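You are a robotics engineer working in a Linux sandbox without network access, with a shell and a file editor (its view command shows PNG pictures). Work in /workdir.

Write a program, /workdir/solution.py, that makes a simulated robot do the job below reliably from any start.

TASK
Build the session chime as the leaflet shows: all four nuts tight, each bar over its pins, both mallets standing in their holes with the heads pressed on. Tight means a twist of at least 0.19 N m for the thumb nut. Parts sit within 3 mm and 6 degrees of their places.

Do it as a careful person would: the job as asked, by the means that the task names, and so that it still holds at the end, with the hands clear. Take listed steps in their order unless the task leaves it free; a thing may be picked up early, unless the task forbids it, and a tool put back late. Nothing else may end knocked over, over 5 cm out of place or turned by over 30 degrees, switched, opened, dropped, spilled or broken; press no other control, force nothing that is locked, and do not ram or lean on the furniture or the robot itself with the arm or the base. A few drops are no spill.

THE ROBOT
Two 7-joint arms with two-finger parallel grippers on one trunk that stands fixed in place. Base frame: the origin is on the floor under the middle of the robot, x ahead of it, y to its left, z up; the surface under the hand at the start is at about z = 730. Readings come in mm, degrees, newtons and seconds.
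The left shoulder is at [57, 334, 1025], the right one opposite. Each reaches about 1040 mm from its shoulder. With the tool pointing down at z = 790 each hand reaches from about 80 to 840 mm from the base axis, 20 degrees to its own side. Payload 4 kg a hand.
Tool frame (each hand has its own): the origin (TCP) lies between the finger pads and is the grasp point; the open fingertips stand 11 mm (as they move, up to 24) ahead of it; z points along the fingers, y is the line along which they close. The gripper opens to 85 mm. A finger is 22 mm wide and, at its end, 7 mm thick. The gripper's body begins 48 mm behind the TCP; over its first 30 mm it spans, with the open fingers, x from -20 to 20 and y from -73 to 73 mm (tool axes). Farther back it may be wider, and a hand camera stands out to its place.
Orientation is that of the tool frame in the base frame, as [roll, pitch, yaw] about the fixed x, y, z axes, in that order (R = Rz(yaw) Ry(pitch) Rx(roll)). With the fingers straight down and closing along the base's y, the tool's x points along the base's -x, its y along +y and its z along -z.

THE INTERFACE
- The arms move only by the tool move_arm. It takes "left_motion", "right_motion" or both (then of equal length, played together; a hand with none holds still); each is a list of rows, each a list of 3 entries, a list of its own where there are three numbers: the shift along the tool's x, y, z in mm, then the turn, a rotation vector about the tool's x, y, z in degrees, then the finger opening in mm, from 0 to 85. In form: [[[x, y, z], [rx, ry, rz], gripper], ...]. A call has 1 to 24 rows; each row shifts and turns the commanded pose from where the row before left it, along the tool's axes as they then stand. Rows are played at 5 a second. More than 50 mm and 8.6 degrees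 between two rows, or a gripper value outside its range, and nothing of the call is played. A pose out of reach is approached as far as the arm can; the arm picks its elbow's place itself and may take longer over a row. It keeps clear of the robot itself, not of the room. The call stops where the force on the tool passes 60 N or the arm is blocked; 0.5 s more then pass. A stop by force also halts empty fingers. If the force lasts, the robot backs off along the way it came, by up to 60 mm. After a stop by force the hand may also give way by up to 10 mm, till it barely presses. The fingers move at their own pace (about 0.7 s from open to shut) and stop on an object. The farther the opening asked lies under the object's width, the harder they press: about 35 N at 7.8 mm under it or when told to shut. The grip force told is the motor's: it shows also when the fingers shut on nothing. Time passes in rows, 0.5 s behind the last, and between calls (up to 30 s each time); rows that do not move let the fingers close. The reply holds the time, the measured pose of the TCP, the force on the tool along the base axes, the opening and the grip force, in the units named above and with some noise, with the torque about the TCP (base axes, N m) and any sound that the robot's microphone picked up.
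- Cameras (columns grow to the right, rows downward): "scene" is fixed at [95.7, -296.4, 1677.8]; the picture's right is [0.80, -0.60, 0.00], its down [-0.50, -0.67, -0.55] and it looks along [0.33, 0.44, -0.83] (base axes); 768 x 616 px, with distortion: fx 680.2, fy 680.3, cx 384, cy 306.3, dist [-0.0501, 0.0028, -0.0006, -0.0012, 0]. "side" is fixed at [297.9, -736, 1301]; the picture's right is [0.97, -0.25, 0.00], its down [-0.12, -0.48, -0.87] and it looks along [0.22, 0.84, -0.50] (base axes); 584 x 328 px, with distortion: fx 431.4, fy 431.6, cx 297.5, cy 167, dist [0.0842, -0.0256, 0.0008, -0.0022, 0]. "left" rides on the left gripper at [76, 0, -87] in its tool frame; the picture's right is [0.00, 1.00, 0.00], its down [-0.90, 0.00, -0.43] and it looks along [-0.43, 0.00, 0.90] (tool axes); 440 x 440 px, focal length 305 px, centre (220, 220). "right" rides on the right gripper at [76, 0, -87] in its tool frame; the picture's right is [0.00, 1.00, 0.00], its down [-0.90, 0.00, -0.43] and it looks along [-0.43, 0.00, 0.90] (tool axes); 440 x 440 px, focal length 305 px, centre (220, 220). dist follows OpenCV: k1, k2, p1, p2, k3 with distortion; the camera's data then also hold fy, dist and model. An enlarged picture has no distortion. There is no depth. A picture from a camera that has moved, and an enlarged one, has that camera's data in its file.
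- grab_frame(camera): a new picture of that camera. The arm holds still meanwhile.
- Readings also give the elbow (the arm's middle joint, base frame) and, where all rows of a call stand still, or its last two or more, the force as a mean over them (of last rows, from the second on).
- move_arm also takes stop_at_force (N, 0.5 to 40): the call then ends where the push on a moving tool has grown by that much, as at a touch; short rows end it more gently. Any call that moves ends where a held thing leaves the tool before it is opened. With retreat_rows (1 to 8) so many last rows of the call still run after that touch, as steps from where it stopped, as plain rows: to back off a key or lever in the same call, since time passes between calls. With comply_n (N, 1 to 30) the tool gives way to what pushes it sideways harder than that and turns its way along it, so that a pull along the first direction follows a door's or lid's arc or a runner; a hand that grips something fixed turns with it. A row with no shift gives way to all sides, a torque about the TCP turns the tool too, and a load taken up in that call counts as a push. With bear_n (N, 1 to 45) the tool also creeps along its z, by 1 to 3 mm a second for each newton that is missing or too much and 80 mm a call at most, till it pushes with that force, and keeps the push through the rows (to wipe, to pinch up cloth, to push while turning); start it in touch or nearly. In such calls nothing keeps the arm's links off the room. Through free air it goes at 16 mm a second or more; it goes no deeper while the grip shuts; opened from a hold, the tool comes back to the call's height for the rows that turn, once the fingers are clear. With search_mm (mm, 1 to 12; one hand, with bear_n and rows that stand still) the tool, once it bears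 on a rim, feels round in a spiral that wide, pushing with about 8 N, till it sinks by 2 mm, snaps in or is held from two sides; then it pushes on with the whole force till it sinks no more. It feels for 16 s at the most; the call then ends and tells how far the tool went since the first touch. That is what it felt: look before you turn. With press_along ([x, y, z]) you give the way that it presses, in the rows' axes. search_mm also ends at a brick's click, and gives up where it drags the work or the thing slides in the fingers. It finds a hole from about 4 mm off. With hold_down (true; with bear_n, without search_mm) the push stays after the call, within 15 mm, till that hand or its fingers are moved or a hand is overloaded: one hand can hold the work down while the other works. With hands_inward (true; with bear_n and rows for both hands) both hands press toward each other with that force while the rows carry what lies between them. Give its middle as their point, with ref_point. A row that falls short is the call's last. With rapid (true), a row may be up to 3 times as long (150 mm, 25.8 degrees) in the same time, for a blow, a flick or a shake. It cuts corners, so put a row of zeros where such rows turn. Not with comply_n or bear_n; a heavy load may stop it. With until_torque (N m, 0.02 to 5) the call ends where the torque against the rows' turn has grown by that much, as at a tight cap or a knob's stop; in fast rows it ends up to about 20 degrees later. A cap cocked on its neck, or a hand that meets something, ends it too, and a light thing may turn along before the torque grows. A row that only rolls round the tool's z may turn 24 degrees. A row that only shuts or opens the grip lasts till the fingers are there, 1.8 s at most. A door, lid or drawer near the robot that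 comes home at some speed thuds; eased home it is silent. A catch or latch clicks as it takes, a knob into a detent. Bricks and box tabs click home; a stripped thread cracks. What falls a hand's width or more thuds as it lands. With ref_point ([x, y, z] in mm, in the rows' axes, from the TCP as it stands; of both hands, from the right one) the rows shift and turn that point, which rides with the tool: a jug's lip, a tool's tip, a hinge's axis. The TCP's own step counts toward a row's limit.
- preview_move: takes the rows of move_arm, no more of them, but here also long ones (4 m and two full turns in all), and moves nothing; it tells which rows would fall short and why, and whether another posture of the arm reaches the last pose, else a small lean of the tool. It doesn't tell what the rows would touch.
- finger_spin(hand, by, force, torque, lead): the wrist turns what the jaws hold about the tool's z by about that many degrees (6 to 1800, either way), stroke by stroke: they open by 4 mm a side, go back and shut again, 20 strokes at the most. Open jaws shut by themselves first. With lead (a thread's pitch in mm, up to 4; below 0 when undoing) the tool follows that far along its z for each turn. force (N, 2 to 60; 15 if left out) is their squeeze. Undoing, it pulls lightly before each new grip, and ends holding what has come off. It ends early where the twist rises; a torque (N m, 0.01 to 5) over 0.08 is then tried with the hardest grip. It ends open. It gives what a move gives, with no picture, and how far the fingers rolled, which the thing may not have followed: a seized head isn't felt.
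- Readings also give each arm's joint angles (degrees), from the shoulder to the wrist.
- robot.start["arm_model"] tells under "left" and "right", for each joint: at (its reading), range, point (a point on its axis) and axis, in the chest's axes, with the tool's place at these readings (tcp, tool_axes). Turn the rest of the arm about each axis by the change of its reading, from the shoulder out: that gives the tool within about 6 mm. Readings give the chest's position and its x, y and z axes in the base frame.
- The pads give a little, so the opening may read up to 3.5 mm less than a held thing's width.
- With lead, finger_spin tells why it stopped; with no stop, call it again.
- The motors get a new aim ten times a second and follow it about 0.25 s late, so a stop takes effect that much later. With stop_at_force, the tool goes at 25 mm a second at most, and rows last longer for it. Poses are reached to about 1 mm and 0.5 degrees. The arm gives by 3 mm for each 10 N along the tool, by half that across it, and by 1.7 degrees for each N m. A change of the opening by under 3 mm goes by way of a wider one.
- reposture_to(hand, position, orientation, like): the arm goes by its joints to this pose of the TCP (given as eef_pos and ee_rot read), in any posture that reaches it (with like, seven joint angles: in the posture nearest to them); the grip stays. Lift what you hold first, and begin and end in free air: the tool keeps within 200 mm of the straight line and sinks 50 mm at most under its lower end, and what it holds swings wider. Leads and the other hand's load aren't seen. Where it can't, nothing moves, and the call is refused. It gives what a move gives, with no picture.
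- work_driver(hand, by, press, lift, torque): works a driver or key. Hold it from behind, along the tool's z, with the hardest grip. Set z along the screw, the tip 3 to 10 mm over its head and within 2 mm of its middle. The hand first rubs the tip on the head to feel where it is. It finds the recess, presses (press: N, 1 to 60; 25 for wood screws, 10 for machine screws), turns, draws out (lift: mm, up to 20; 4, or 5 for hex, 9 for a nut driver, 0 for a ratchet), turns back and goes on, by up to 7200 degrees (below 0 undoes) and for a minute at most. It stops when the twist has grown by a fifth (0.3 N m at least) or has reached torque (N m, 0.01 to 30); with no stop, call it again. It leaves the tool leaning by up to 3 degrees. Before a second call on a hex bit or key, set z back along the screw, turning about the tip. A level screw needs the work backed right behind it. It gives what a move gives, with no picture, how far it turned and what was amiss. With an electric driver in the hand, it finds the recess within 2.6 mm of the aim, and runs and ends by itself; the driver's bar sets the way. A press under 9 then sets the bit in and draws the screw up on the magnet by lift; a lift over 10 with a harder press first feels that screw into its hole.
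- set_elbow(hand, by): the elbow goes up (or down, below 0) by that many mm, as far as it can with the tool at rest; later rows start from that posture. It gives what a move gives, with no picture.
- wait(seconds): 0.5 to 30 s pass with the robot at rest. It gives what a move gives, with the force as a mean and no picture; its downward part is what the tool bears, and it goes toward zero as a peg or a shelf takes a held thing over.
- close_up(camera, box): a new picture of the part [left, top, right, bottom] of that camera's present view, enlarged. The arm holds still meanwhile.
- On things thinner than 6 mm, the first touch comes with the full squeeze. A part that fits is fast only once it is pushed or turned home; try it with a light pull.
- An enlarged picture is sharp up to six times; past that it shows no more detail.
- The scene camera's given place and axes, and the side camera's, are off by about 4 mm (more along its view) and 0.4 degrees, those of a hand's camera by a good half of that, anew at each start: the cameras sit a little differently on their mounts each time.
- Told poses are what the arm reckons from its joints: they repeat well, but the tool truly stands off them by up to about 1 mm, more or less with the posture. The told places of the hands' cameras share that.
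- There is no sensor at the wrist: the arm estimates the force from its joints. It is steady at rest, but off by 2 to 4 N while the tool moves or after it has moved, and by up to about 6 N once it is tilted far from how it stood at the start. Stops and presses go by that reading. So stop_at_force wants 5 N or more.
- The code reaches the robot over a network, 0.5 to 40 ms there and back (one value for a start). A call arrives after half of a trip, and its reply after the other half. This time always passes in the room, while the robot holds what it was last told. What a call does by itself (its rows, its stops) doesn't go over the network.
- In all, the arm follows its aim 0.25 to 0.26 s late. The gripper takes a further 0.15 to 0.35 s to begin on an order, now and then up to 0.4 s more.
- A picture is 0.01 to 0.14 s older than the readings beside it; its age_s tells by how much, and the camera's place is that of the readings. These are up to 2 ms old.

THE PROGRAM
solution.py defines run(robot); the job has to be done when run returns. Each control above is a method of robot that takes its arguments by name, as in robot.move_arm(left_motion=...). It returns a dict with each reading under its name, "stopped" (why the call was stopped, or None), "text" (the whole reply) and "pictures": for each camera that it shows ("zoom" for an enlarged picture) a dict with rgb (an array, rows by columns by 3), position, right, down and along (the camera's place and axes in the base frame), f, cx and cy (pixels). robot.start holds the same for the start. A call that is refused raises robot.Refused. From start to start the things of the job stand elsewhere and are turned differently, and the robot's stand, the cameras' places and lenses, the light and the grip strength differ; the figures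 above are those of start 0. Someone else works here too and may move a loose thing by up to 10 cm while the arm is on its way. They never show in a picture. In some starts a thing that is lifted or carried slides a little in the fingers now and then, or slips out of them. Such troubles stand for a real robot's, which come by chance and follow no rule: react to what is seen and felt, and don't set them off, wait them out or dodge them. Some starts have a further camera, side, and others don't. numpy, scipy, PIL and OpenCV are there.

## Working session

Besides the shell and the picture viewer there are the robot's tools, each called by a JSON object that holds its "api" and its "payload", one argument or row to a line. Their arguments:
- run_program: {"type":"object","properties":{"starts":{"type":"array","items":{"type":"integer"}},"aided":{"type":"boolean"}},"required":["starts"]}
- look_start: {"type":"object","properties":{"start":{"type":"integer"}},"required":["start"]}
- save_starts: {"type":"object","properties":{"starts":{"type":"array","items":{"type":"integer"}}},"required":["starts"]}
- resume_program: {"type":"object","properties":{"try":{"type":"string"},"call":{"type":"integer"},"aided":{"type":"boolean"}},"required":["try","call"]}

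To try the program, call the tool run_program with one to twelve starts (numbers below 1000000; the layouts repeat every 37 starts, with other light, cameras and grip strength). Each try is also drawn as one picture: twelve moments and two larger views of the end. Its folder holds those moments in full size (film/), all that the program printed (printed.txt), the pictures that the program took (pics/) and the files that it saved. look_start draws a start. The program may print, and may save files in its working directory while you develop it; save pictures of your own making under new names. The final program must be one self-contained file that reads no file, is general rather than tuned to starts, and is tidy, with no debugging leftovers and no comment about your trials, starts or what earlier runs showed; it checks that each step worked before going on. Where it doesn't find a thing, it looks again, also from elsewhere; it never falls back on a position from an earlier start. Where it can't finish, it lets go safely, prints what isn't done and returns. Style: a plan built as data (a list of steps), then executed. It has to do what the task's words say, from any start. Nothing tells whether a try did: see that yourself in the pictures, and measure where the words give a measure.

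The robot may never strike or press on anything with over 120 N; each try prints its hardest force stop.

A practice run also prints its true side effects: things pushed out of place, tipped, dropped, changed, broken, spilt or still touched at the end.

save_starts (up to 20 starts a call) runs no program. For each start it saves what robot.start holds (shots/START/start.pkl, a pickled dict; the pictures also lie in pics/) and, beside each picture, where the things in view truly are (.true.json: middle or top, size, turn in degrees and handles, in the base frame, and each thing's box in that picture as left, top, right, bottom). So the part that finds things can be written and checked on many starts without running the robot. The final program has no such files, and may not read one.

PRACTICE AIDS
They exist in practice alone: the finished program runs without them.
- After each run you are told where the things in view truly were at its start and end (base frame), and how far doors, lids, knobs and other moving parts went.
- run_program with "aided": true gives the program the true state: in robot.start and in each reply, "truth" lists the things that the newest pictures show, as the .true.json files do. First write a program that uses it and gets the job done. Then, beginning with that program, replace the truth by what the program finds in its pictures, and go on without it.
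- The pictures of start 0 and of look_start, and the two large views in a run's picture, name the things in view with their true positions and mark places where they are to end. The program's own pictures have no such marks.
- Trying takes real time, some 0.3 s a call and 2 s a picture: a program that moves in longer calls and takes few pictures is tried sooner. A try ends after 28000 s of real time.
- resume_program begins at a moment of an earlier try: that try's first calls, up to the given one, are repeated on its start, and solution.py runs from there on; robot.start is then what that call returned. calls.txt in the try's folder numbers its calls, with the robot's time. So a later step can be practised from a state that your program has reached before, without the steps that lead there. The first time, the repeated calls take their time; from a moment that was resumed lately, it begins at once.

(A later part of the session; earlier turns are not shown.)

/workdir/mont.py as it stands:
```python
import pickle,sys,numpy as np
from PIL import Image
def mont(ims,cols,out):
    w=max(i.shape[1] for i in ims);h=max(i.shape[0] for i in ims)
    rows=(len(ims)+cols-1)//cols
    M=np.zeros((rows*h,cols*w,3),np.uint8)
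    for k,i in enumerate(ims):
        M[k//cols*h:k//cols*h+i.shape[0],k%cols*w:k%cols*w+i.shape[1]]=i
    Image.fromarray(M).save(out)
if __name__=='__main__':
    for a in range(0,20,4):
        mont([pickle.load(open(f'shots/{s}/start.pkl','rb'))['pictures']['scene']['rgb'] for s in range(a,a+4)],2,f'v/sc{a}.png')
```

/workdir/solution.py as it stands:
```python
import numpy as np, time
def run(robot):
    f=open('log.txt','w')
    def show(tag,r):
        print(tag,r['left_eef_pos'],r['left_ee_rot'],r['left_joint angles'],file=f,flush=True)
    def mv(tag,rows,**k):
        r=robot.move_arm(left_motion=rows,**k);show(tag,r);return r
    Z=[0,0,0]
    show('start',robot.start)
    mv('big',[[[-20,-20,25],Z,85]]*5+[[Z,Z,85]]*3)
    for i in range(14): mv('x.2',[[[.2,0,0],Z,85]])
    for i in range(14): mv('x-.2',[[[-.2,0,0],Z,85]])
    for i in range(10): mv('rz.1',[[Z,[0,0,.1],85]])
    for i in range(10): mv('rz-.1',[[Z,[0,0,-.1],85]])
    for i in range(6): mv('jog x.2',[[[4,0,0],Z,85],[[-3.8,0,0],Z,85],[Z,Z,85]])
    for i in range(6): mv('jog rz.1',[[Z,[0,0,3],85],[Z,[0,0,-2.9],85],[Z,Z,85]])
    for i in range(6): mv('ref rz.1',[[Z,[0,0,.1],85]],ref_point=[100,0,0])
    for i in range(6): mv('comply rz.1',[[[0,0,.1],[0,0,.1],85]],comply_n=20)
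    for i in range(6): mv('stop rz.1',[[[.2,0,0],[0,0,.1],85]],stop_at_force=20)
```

```bash
cd /workdir
cat > topv.py <<'E'
import pickle,numpy as np,cv2,sys
from mont import mont
def top(p,s=.33,z=730):
    X,Y=np.meshgrid(np.arange(1200,150,-1/s),np.arange(720,-700,-1/s),indexing='ij')
    D=np.stack([X,Y,X*0+z],-1)-p['position']
    a=D@p['along'];x=D@p['right']/a;y=D@p['down']/a
    if 'dist' in p:
        k=p['dist'];r=x*x+y*y;m=1+k[0]*r+k[1]*r*r;x,y=x*m,y*m
    im=cv2.remap(p['rgb'],(p['cx']+p['f']*x).astype('f4'),(p['cy']+p['f']*y).astype('f4'),cv2.INTER_LINEAR)
    return np.clip(im*1.25,0,255).astype('u1')
if __name__=='__main__':
    ims=[]
    for s in range(8,20):
        im=top(pickle.load(open(f'shots/{s}/start.pkl','rb'))['pictures']['scene'])
        for x in range(200,1200,200): cv2.putText(im,str(x),(0,int((1200-x)*.33)),0,.35,(0,255,255))
        for y in range(-600,700,200): cv2.putText(im,str(y),(int((720-y)*.33)-8,340),0,.35,(0,255,255))
        cv2.putText(im,str(s),(430,20),0,.7,(0,255,0));ims.append(im)
    mont(ims,4,'v/a.png')
E
python3 topv.py
```

```text
(no output)
```

View /workdir/v/a.png

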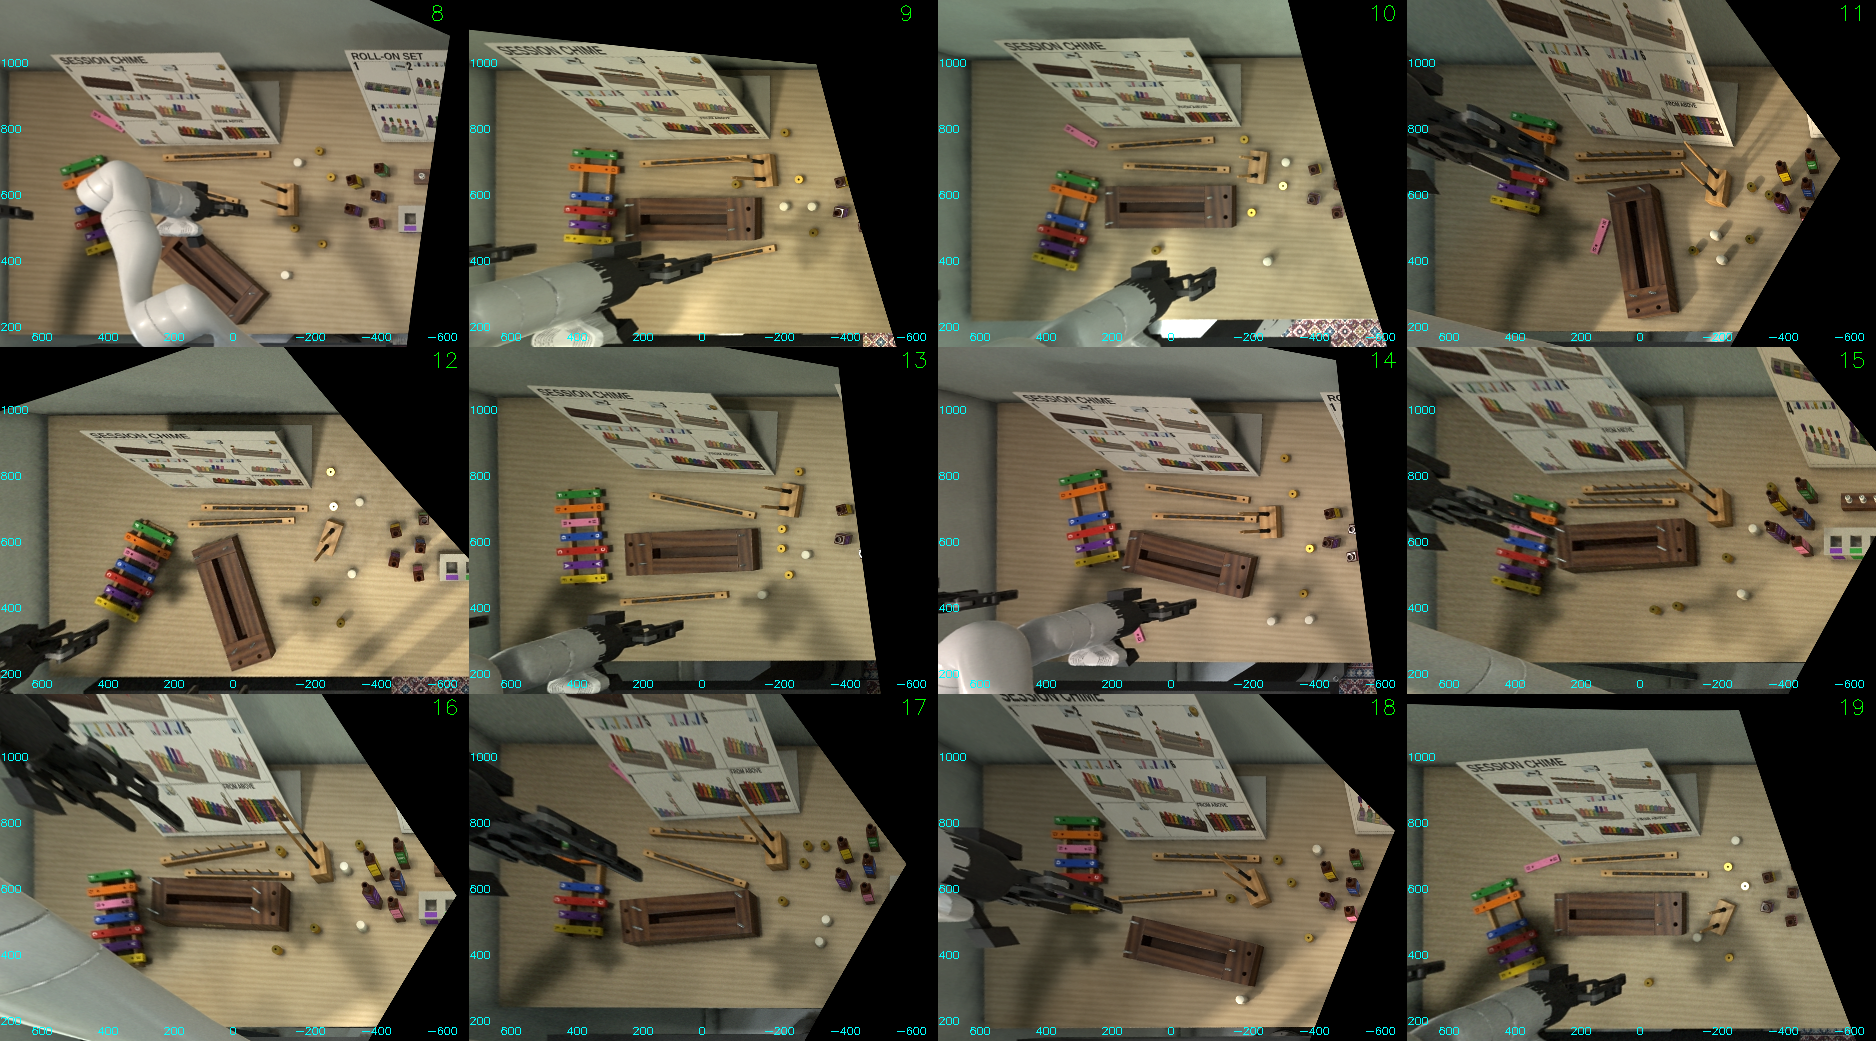

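```bash
cd /workdir; mkdir -p src; cat > src/a_core.py <<'E'
"""Builds the session chime: rails, thumb nuts, bars, mallet sticks and heads.

Lengths are in mm, angles in degrees, poses are 4 x 4 matrices in the base frame.
"""
import itertools

import cv2
import numpy as np
from scipy import ndimage
from scipy.spatial.transform import Rotation


class Trouble(Exception):
    """A step did not work out; it may be tried again."""


def note(*words):
    print(*words)


# ---------------------------------------------------------------- geometry

def vec(*values):
    return np.array(values, float)


UP = vec(0, 0, 1)


def unit(v):
    return v / np.maximum(np.linalg.norm(v, axis=-1, keepdims=True), 1e-9)


def rot(vector):
    return cv2.Rodrigues(np.radians(np.asarray(vector, float)))[0]


def rotvec(R):
    return Rotation.from_matrix(R).as_rotvec(degrees=True)


def frame(position=(0, 0, 0), R=np.eye(3)):
    T = np.eye(4)
    T[:3, :3], T[:3, 3] = R, position
    return T


def flat(x, y, z, yaw=0.0):
    return frame((x, y, z), rot((0, 0, yaw)))


def inv(T):
    return frame(-T[:3, :3].T @ T[:3, 3], T[:3, :3].T)


def apply(T, points):
    return np.asarray(points, float) @ T[:3, :3].T + T[:3, 3]


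def shifted(T, shift):
    return frame(T[:3, 3] + shift, T[:3, :3])


def heading(v):
    return np.degrees(np.arctan2(v[1], v[0]))


def direction(angle):
    return vec(np.cos(np.radians(angle)), np.sin(np.radians(angle)), 0)


def wrap(angle, period=360.0):
    return (angle + period / 2) % period - period / 2


def angle_between(a, b):
    return np.degrees(np.arccos(np.clip(unit(a) @ unit(b), -1, 1)))


def swing(a, b):
    """The shortest turn that takes direction a to direction b, as a rotation vector."""
    return unit(np.cross(a, b)) * angle_between(a, b)


def tool_rotation(yaw, tilt=(0, 0, 0)):
    """Fingers down with the camera toward yaw, then tilted by a level rotation vector."""
    return rot(tilt) @ rot((0, 0, yaw)) @ np.diag([1.0, -1.0, -1.0])


def yaw_and_tilt(R):
    tilt = swing(-UP, R[:, 2])
    return heading((rot(tilt).T @ R)[:, 0]), tilt


def lean(toward, angle):
    """The tilt that swings the fingers from straight down toward a heading."""
    return angle * direction(toward - 90)


# ---------------------------------------------------------------- arms

ROW_SHIFT, ROW_TURN, CALL_ROWS = 40.0, 8.3, 24
STILL = [0.0, 0.0, 0.0]
WRIST_TO_TCP, ARM_SPAN = 309.5, 722.0


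def fingertip(opening):
    """How far the fingertips stand ahead of the TCP."""
    return 24.0 - 57.0 * (0.998 - np.sqrt(1 - (opening / 114.0 - 0.087) ** 2))


class Arm:
    def __init__(self, robot, name):
        self.robot, self.name = robot, name
        start = robot.start
        model = start["arm_model"][name]
        chest = frame(start["chest position"], np.array(start["chest axes"]).T)
        self.points = apply(chest, model["point"])
        self.axes = unit(np.array(model["axis"]) @ chest[:3, :3].T)
        self.zero, self.limits = np.array(model["at"]), np.array(model["range"])
        self.shoulder = self.points[1]
        self.side = 1 if name == "left" else -1
        self.read(start)
        self.zero_pose = self.pose.copy()
        self.aim = self.pose.copy()
        self.opening = 85.0
        self.told_mount = inv(self.pose) @ camera_frame(start["pictures"][name])
        self.focal = start["pictures"][name]["f"]
        self.mount_error = np.eye(4)

    def read(self, reply):
        get = lambda key: np.array(reply[f"{self.name}_{key}"], float)
        self.pose = frame(get("eef_pos"), Rotation.from_euler("xyz", get("ee_rot"), degrees=True).as_matrix())
        self.joints, self.force, self.moment = get("joint angles"), get("ft_force"), get("moment")
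        self.width, self.elbow = float(get("grip_width")), get("elbow")
        self.stopped, self.text = reply["stopped"], reply["text"]

    @property
    def position(self):
        return self.pose[:3, 3]

    def forward(self, joints):
        """The tool's pose, and each joint's point and axis, at the given angles."""
        T, points, axes = np.eye(4), [], []
        for point, axis, turn in zip(self.points, self.axes, joints - self.zero):
            points.append(apply(T, point))
            axes.append(T[:3, :3] @ axis)
            R = rot(axis * turn)
            T = T @ frame(point - R @ point, R)
        return T @ self.zero_pose, np.array(points), np.array(axes)

    def follow(self, poses, joints=None):
        """The joint angles after following the poses with the least joint motion."""
        joints = np.array(self.joints if joints is None else joints)
        for pose in poses:
            for _ in range(3):
                T, points, axes = self.forward(joints)
                J = np.vstack([np.cross(axes, T[:3, 3] - points).T / 300, axes.T])
                error = np.r_[(pose[:3, 3] - T[:3, 3]) / 300, np.radians(rotvec(pose[:3, :3] @ T[:3, :3].T))]
                joints += np.degrees(J.T @ np.linalg.solve(J @ J.T + 2e-3 * np.eye(6), error))
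        return joints

    def stretch(self, pose):
        return np.linalg.norm(apply(pose, (0, 0, -WRIST_TO_TCP)) - self.shoulder)

    def reaches(self, pose, margin=0.0):
        return 270 < self.stretch(pose) < ARM_SPAN - margin

    def azimuth(self, point):
        return heading(point - self.shoulder)

    def twist(self, pose):
        """The tool's yaw counted from the middle of the last joint's range."""
        return wrap(yaw_and_tilt(pose[:3, :3])[0] - self.azimuth(pose[:3, 3]) + 22 * self.side)

    def path(self, start, goal, step=ROW_SHIFT):
        """Poses on the straight line to the goal; the wrist turns through the middle of its range."""
        (yaw0, tilt0), (yaw1, tilt1) = yaw_and_tilt(start[:3, :3]), yaw_and_tilt(goal[:3, :3])
        turn = wrap(yaw1 - yaw0)
        expected = self.twist(goal) - self.twist(start)
        turn += 360 * round((expected - turn) / 360) if abs(turn) > 10 else 0
        shift = goal[:3, 3] - start[:3, 3]
        count = int(np.ceil(max(1e-3, np.linalg.norm(shift) / step,
                                np.hypot(turn, np.linalg.norm(tilt1 - tilt0)) / (ROW_TURN - 0.3))))
        return [frame(start[:3, 3] + s * shift, tool_rotation(yaw0 + s * turn, tilt0 + s * (tilt1 - tilt0)))
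                for s in np.arange(1, count + 1) / count]

    def rows(self, poses):
        rows, last = [], self.aim
        for pose in poses:
            step = inv(last) @ pose
            rows.append([step[:3, 3].tolist(), rotvec(step[:3, :3]).tolist(), float(self.opening)])
            last = pose
        return rows

    def play(self, poses, **options):
        """Sends the poses as rows; False if the motion was stopped on the way."""
        for first in range(0, len(poses), CALL_ROWS):
            part = poses[first:first + CALL_ROWS]
            self.read(self.robot.move_arm(**{f"{self.name}_motion": self.rows(part)}, **options))
            self.aim = part[-1]
            off = inv(self.aim) @ self.pose
            trace(self, options)
            if self.stopped or "bear_n" in options or "comply_n" in options:
                self.aim = self.pose.copy()
            elif np.linalg.norm(off[:3, 3]) > 8 or np.linalg.norm(rotvec(off[:3, :3])) > 3:
                self.aim = self.pose.copy()
                return False
            if self.stopped:
                return False
        return True

    def route(self, goals, step=ROW_SHIFT):
        poses, last = [], self.aim
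        for goal in goals:
            poses += self.path(last, goal, step)
            last = goal
        return poses

    def go(self, *goals, opening=None, step=ROW_SHIFT, rest=1):
        if opening is not None:
            self.opening = opening
        if not self.play(self.route(goals, step) + [goals[-1]] * rest):
            raise Trouble(f"the {self.name} arm did not get there ({self.stopped or 'out of reach'})")

    def grip(self, opening):
        self.opening = opening
        self.play([self.aim])

    def call(self, control, **arguments):
        self.read(getattr(self.robot, control)(hand=self.name, **arguments))
        self.aim = self.pose.copy()
        trace(self, control)

    def camera(self, pose=None):
        return (self.pose if pose is None else pose) @ self.told_mount @ self.mount_error

    def look(self, points=None, margin=8.0):
        """A picture from the hand's camera, enlarged round the points if any are given."""
        box = None
        if points is not None:
            seen = apply(inv(self.camera()), np.atleast_2d(points))
            depth = np.maximum(seen[:, 2:], 20)
            pixels = np.clip(220 + self.focal * seen[:, :2] / depth, 0, 440)
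            low, high = pixels.min(0), pixels.max(0)
            half = int(np.clip((high - low).max() / 2 + self.focal * margin / depth.mean(), 37, 220))
            u, v = np.clip(np.round((low + high) / 2).astype(int), half, 440 - half).tolist()
            box = [u - half, v - half, u + half, v + half] if half < 200 else None
        if box:
            picture = self.robot.close_up(camera=self.name, box=box)["pictures"]["zoom"]
        else:
            picture = self.robot.grab_frame(camera=self.name)["pictures"][self.name]
        return View(picture, self)


def camera_frame(picture):
    R = np.column_stack([picture["right"], picture["down"], picture["along"]])
    return frame(picture["position"], Rotation.from_matrix(R).as_matrix())
E
cat > src/dev.py <<'E'
import pickle, time as _time
_LOG=open('log.txt','w'); _T0=_time.time(); _N=[0]
def log(*a):
    print(*a,file=_LOG,flush=True)
def note(*a):
    log('NOTE',*a)
def trace(arm,what):
    y,t=yaw_and_tilt(arm.pose[:3,:3])
    log(f'  #{_N[0]} {arm.name[0]}',np.round(arm.position,1).tolist(),'yaw %.1f tilt %.1f'%(y,np.linalg.norm(t)),'F',arm.force.tolist(),'w',arm.width,'el',np.round(arm.elbow).astype(int).tolist(),'j7 %.0f'%arm.joints[6],what or '',arm.stopped or '')
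class Counted:
    def __init__(s,r): s._r=r; s.start=r.start; s.Refused=r.Refused
    def __getattr__(s,n):
        f=getattr(s._r,n)
        def g(**k):
            _N[0]+=1
            r=f(**k); s.last=r
            return r
        return g
def dump(view,tag):
    pickle.dump(dict(pic=view.picture,tool=view.tool,width=view.width,hand=view.hand,mount=view.told_mount,err=view.mount_error),open(f'v{_N[0]:04d}_{tag}.pkl','wb'))
E
cat > src/x_collect.py <<'E'
class View:
    def __init__(s,p,arm):
        s.picture=p;s.tool=arm.pose.copy();s.width=arm.width;s.hand=arm.name;s.told_mount=arm.told_mount;s.mount_error=arm.mount_error
def aimed(arm,P,yaw,tilt,dist,below=-10):
    R=tool_rotation(yaw,tilt);C=frame((0,0,0),R)@arm.told_mount
    d=C[:3,:3]@unit(vec(0,np.tan(np.radians(below)),1))
    return frame(np.array(P)-d*dist-C[:3,3],R)
def run(robot):
    robot=Counted(robot)
    L,R=Arm(robot,'left'),Arm(robot,'right')
    T={}
    for t in robot.start['truth']: T.setdefault(t['name'],[]).append(t)
    pickle.dump(robot.start['truth'],open('truth.pkl','wb'))
    for a,ys in ((L,(380,120)),(R,(-100,-360))):
        o=R if a is L else L
        if a is R: L.go(frame((380,420,1050),tool_rotation(0)))
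        else: R.go(frame((380,-420,1050),tool_rotation(0)))
        for x,tl,y in ((370,8,ys[0]),(630,30,ys[0]),(630,30,ys[1]),(370,8,ys[1])):
            a.go(frame((x,y,1080),tool_rotation(0,lean(0,tl))));dump(a.look(),'survey')
        for g in (0,40):
            a.grip(g);dump(a.look(apply(a.pose,[(11,-g/2-10,24),(11,g/2+10,-16),(-11,0,24)])),'fing')
        a.grip(85)
        b=T['sound box'][0];B=flat(*b['centre'][:2],760,b['yaw'])
        for e in (-140,150):
            P=apply(B,(e,0,0));az=a.azimuth(P)-22*a.side
            for yaw,tl,d in ((-135,0,300),(-45,0,300),(45,0,300),(135,0,300),(0,20,280)):
                G=aimed(a,P,az+yaw,lean(az,tl),d)
                if not a.reaches(G): continue
                a.go(G);dump(a.look(apply(B,[(e+i,j,0) for i in(-45,45) for j in(-62,62)])),'box')
        if a is L:
            P=np.array(T['red bar'][0]['centre']);az=a.azimuth(P)-22
            for yaw,tl,d in ((-135,0,230),(-45,0,230),(45,0,230),(135,0,230),(0,25,230)):
                G=aimed(a,P,az+yaw,lean(az,tl),d)
                a.go(G);dump(a.look(),'rack')
            P=np.array(T['orange bar'][0]['centre'])
            a.go(aimed(a,P,0,lean(0,20),230));dump(a.look(),'rack')
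            t=min(T['pin rail'],key=lambda t:t['centre'][0]);B=flat(*t['centre'],t['yaw'])
            for e in (110,0,-110):
                P=apply(B,(e,0,0))
                for yaw,tl in ((-90,10),(0,0)):
                    G=aimed(a,P,yaw,lean(0,tl),300)
                    if not a.reaches(G): continue
                    a.go(G);dump(a.look(apply(B,[(e+i,0,0) for i in(-55,55)])),'rail')
        else:
            P=np.array(min(T['thumb nut'],key=lambda t:t['centre'][0])['centre'])
            a.go(frame((P[0],P[1],950),tool_rotation(90)))
            for tl in (0,-25,-42):
                a.go(aimed(a,P,90,lean(90,tl),230+abs(tl)*2));dump(a.look(P,20),'nut')
            a.go(frame((P[0],P[1],1000),tool_rotation(90)))
            P=np.mean([t['centre'] for t in T['mallet stick']],0)
            for yaw,tl in ((-90,-25),(170,-20),(60,0)):
                G=aimed(a,P,yaw,lean(yaw,tl),360)
                if not a.reaches(G): continue
                a.go(shifted(G,(0,0,max(0,1000-G[2,3]))));a.go(G);dump(a.look([P+(0,0,80),P-(0,0,80)],30),'stick')
                dump(a.look(P+(0,0,70),30),'sticktop');a.go(shifted(G,(0,0,max(0,1000-G[2,3]))))
E
cat src/a_core.py src/dev.py src/x_collect.py > solution.py
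```

```text
(no output)
```

{"api": "run_program", "payload": {
  "starts": [0,6],
  "aided": true
}}

```text
start 0: the program ran to its end; ended at 177 s after 114 calls; force stops 0; side effects: none; picture: runs/008_start0/film.png
truly, at the start (base frame, mm): sound box middle [383.0, 40.0, 758.0], turned -102.0 degrees; pin rail middle [666.0, 42.0, 743.0], turned -92.0 degrees; pin rail middle [716.0, 136.0, 743.0], turned -93.0 degrees; red bar middle [462.0, 362.0, 747.0], turned 4.0 degrees; orange bar middle [587.0, 370.0, 747.0], turned 4.0 degrees; yellow bar middle [378.0, 357.0, 747.0], turned 4.0 degrees; green bar middle [629.0, 373.0, 747.0], turned 4.0 degrees; blue bar middle [504.0, 365.0, 747.0], turned 4.0 degrees; purple bar middle [420.0, 359.0, 747.0], turned 4.0 degrees; pink bar middle [551.0, 104.0, 733.0], turned 151.0 degrees; mallet stick middle [621.0, -163.0, 809.0], turned 78.0 degrees; mallet stick middle [670.0, -174.0, 809.0], turned 78.0 degrees; thumb nut middle [539.0, -206.0, 737.0], turned 94.0 degrees; thumb nut middle [555.0, -115.0, 737.0], turned 7.0 degrees; thumb nut middle [411.0, -203.0, 737.0], turned -123.0 degrees; thumb nut middle [616.0, -37.0, 737.0], turned -112.0 degrees
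truly, at the end (base frame, mm): sound box middle [383.0, 40.0, 758.0], turned -102.0 degrees; pin rail middle [666.0, 42.0, 743.0], turned -92.0 degrees; pin rail middle [716.0, 136.0, 743.0], turned -93.0 degrees; red bar middle [462.0, 362.0, 747.0], turned 4.0 degrees; orange bar middle [587.0, 370.0, 747.0], turned 4.0 degrees; yellow bar middle [378.0, 357.0, 747.0], turned 4.0 degrees; green bar middle [629.0, 373.0, 747.0], turned 4.0 degrees; blue bar middle [504.0, 365.0, 747.0], turned 4.0 degrees; purple bar middle [420.0, 359.0, 747.0], turned 4.0 degrees; pink bar middle [551.0, 104.0, 733.0], turned 151.0 degrees; mallet stick middle [621.0, -163.0, 809.0], turned 78.0 degrees; mallet stick middle [670.0, -174.0, 809.0], turned 78.0 degrees; thumb nut middle [539.0, -206.0, 737.0], turned 94.0 degrees; thumb nut middle [555.0, -115.0, 737.0], turned 7.0 degrees; thumb nut middle [411.0, -203.0, 737.0], turned -123.0 degrees; thumb nut middle [616.0, -37.0, 737.0], turned -112.0 degrees

start 6: the program crashed; ended at 134 s after 86 calls; force stops 0; side effects: none; picture: runs/008_start6/film.png
truly, at the start (base frame, mm): sound box middle [558.0, 78.0, 758.0], turned -91.0 degrees; pin rail middle [693.0, 75.0, 743.0], turned -91.0 degrees; pin rail middle [738.0, 102.0, 743.0], turned 90.0 degrees; red bar middle [577.0, 375.0, 747.0], turned -4.0 degrees; orange bar middle [703.0, 366.0, 747.0], turned -4.0 degrees; yellow bar middle [494.0, 381.0, 747.0], turned -4.0 degrees; green bar middle [745.0, 363.0, 747.0], turned -4.0 degrees; blue bar middle [619.0, 372.0, 747.0], turned -4.0 degrees; purple bar middle [536.0, 378.0, 747.0], turned -4.0 degrees; pink bar middle [367.0, 99.0, 733.0], turned 72.0 degrees; mallet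 stick middle [628.0, -157.0, 809.0], turned 93.0 degrees; mallet stick middle [678.0, -155.0, 809.0], turned 93.0 degrees; thumb nut middle [583.0, -226.0, 737.0], turned 94.0 degrees; thumb nut middle [373.0, -17.0, 737.0], turned 30.0 degrees; thumb nut middle [441.0, -16.0, 737.0], turned -109.0 degrees; thumb nut middle [429.0, -96.0, 737.0], turned -93.0 degrees
truly, at the end (base frame, mm): sound box middle [558.0, 78.0, 758.0], turned -91.0 degrees; pin rail middle [693.0, 75.0, 743.0], turned -91.0 degrees; pin rail middle [738.0, 102.0, 743.0], turned 90.0 degrees; red bar middle [577.0, 375.0, 747.0], turned -4.0 degrees; orange bar middle [703.0, 366.0, 747.0], turned -4.0 degrees; yellow bar middle [494.0, 381.0, 747.0], turned -4.0 degrees; green bar middle [745.0, 363.0, 747.0], turned -4.0 degrees; blue bar middle [619.0, 372.0, 747.0], turned -4.0 degrees; purple bar middle [536.0, 378.0, 747.0], turned -4.0 degrees; pink bar middle [367.0, 99.0, 733.0], turned 72.0 degrees; mallet stick middle [628.0, -157.0, 809.0], turned 93.0 degrees; mallet stick middle [678.0, -155.0, 809.0], turned 93.0 degrees; thumb nut middle [583.0, -226.0, 737.0], turned 94.0 degrees; thumb nut middle [373.0, -17.0, 737.0], turned 30.0 degrees; thumb nut middle [441.0, -16.0, 737.0], turned -109.0 degrees; thumb nut middle [429.0, -96.0, 737.0], turned -93.0 degrees
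Traceback (most recent call last):
  File "solution.py", line 326, in run
    a.go(aimed(a,P,90,lean(90,tl),230+abs(tl)*2));dump(a.look(P,20),'nut')
    ~~~~^^^^^^^^^^^^^^^^^^^^^^^^^^^^^^^^^^^^^^^^^
  File "solution.py", line 224, in go
    raise Trouble(f"the {self.name} arm did not get there ({self.stopped or 'out of reach'})")
<run_path>.Trouble: the right arm did not get there (out of reach)
```

```bash
cd /workdir; awk 'NR%3==0' runs/008_start0/log.txt | cut -c1-130; tail -5 runs/008_start6/log.txt; cat > pk.py <<'E'
import sys,pickle
from mont import mont
out=sys.argv[1];cols=int(sys.argv[2])
mont([pickle.load(open(f,'rb'))['pic']['rgb'] for f in sys.argv[3:]],cols,out)
E
python3 pk.py v/a.png 4 runs/008_start0/v*survey.pkl runs/008_start0/v*nut.pkl runs/008_start0/v*stick*.pkl
```

```text
  #4 l [630.3, 379.4, 1079.7] yaw -0.0 tilt 29.9 F [1.8, -0.5, 0.3] w 85.3 el [173, 420, 1420] j7 -8  
  #10 l [369.8, 120.2, 1080.3] yaw -0.2 tilt 8.0 F [1.2, -1.3, -0.5] w 0.0 el [105, 336, 1443] j7 -44  
  #15 l [408.0, 175.9, 961.5] yaw 179.2 tilt 0.2 F [1.1, -1.0, 2.2] w 85.3 el [267, 438, 1375] j7 120  
  #21 l [411.3, 181.0, 961.2] yaw 89.3 tilt 0.1 F [0.4, -0.7, 1.7] w 85.3 el [171, 305, 1430] j7 -115  
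  #27 l [351.5, -111.5, 962.6] yaw -123.1 tilt 0.2 F [1.9, -0.5, 1.6] w 85.3 el [280, 183, 1352] j7 48  
  #33 l [340.3, -45.1, 931.8] yaw -77.9 tilt 19.9 F [1.4, -1.4, 1.7] w 85.3 el [218, 288, 1412] j7 19  
  #39 l [448.0, 356.1, 881.2] yaw 27.1 tilt 0.2 F [0.2, 0.1, 1.3] w 85.3 el [224, 363, 1411] j7 -27  
  #45 l [527.5, 370.6, 868.2] yaw -0.2 tilt 19.9 F [0.9, -1.1, 0.6] w 85.3 el [229, 378, 1407] j7 -0  
  #51 l [671.0, 42.7, 944.7] yaw 0.1 tilt 0.2 F [0.8, -1.2, 0.8] w 85.3 el [395, 191, 1238] j7 -27  
  #57 l [379.4, 419.1, 1050.9] yaw 0.1 tilt 0.1 F [2.1, -2.2, -0.6] w 85.3 el [86, 345, 1445] j7 15  
  #62 r [629.1, -360.0, 1079.9] yaw -0.2 tilt 29.9 F [0.0, -0.7, 0.5] w 85.3 el [171, -389, 1426] j7 -6  
  #68 r [369.4, -358.7, 1079.8] yaw -0.3 tilt 7.9 F [1.5, 0.0, 0.8] w 40.0 el [21, -311, 1443] j7 10  
  #73 r [417.0, 180.4, 960.7] yaw 32.3 tilt 0.1 F [0.5, 1.4, -1.3] w 85.3 el [309, -113, 1286] j7 -36  
  #79 r [398.9, 117.3, 931.7] yaw 77.3 tilt 19.8 F [-0.9, 0.7, 0.9] w 85.3 el [309, -261, 1357] j7 2  
  #85 r [350.4, -100.9, 961.8] yaw 104.9 tilt 0.2 F [0.4, 1.9, -0.2] w 85.3 el [211, -343, 1417] j7 46  
  #91 r [411.6, -201.9, 949.4] yaw 89.8 tilt 0.1 F [-0.9, 1.1, -0.8] w 85.3 el [213, -392, 1412] j7 47  
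  #96 r [410.1, -51.3, 890.5] yaw 89.7 tilt 42.0 F [2.9, -2.6, -2.4] w 85.3 el [326, -110, 1265] j7 17  
  #100 r [645.0, -296.6, 1035.2] yaw -90.3 tilt 25.1 F [-2.4, 1.9, 0.1] w 85.3 el [333, -396, 1338] j7 -82  
  #105 r [538.1, -148.1, 1046.4] yaw 169.9 tilt 20.2 F [1.5, -0.6, -0.6] w 85.3 el [240, -368, 1404] j7 114  
  #110 r [655.3, -148.7, 1068.4] yaw 59.7 tilt 0.1 F [-0.4, -0.1, 0.0] w 85.3 el [382, -276, 1291] j7 36  
  #79 r [516.1, -119.2, 931.5] yaw 50.0 tilt 19.9 F [3.5, 0.6, -0.6] w 85.2 el [253, -374, 1396] j7 13  
  #81 r [373.5, -16.4, 950.2] yaw 90.2 tilt 0.2 F [1.8, -1.5, -0.4] w 85.2 el [274, -288, 1385] j7 22  
  #82 r [373.7, -29.7, 870.4] yaw 90.1 tilt 0.2 F [0.0, -0.1, -0.1] w 85.2 el [302, -275, 1365] j7 18  
  #84 r [373.8, 60.7, 902.2] yaw 90.2 tilt 24.9 F [-0.3, -0.6, -0.6] w 85.2 el [305, -100, 1278] j7 14  
  #86 r [373.7, 113.1, 893.8] yaw 90.1 tilt 36.8 F [-1.0, -1.0, 0.4] w 85.2 el [261, 7, 1176] j7 25  
```

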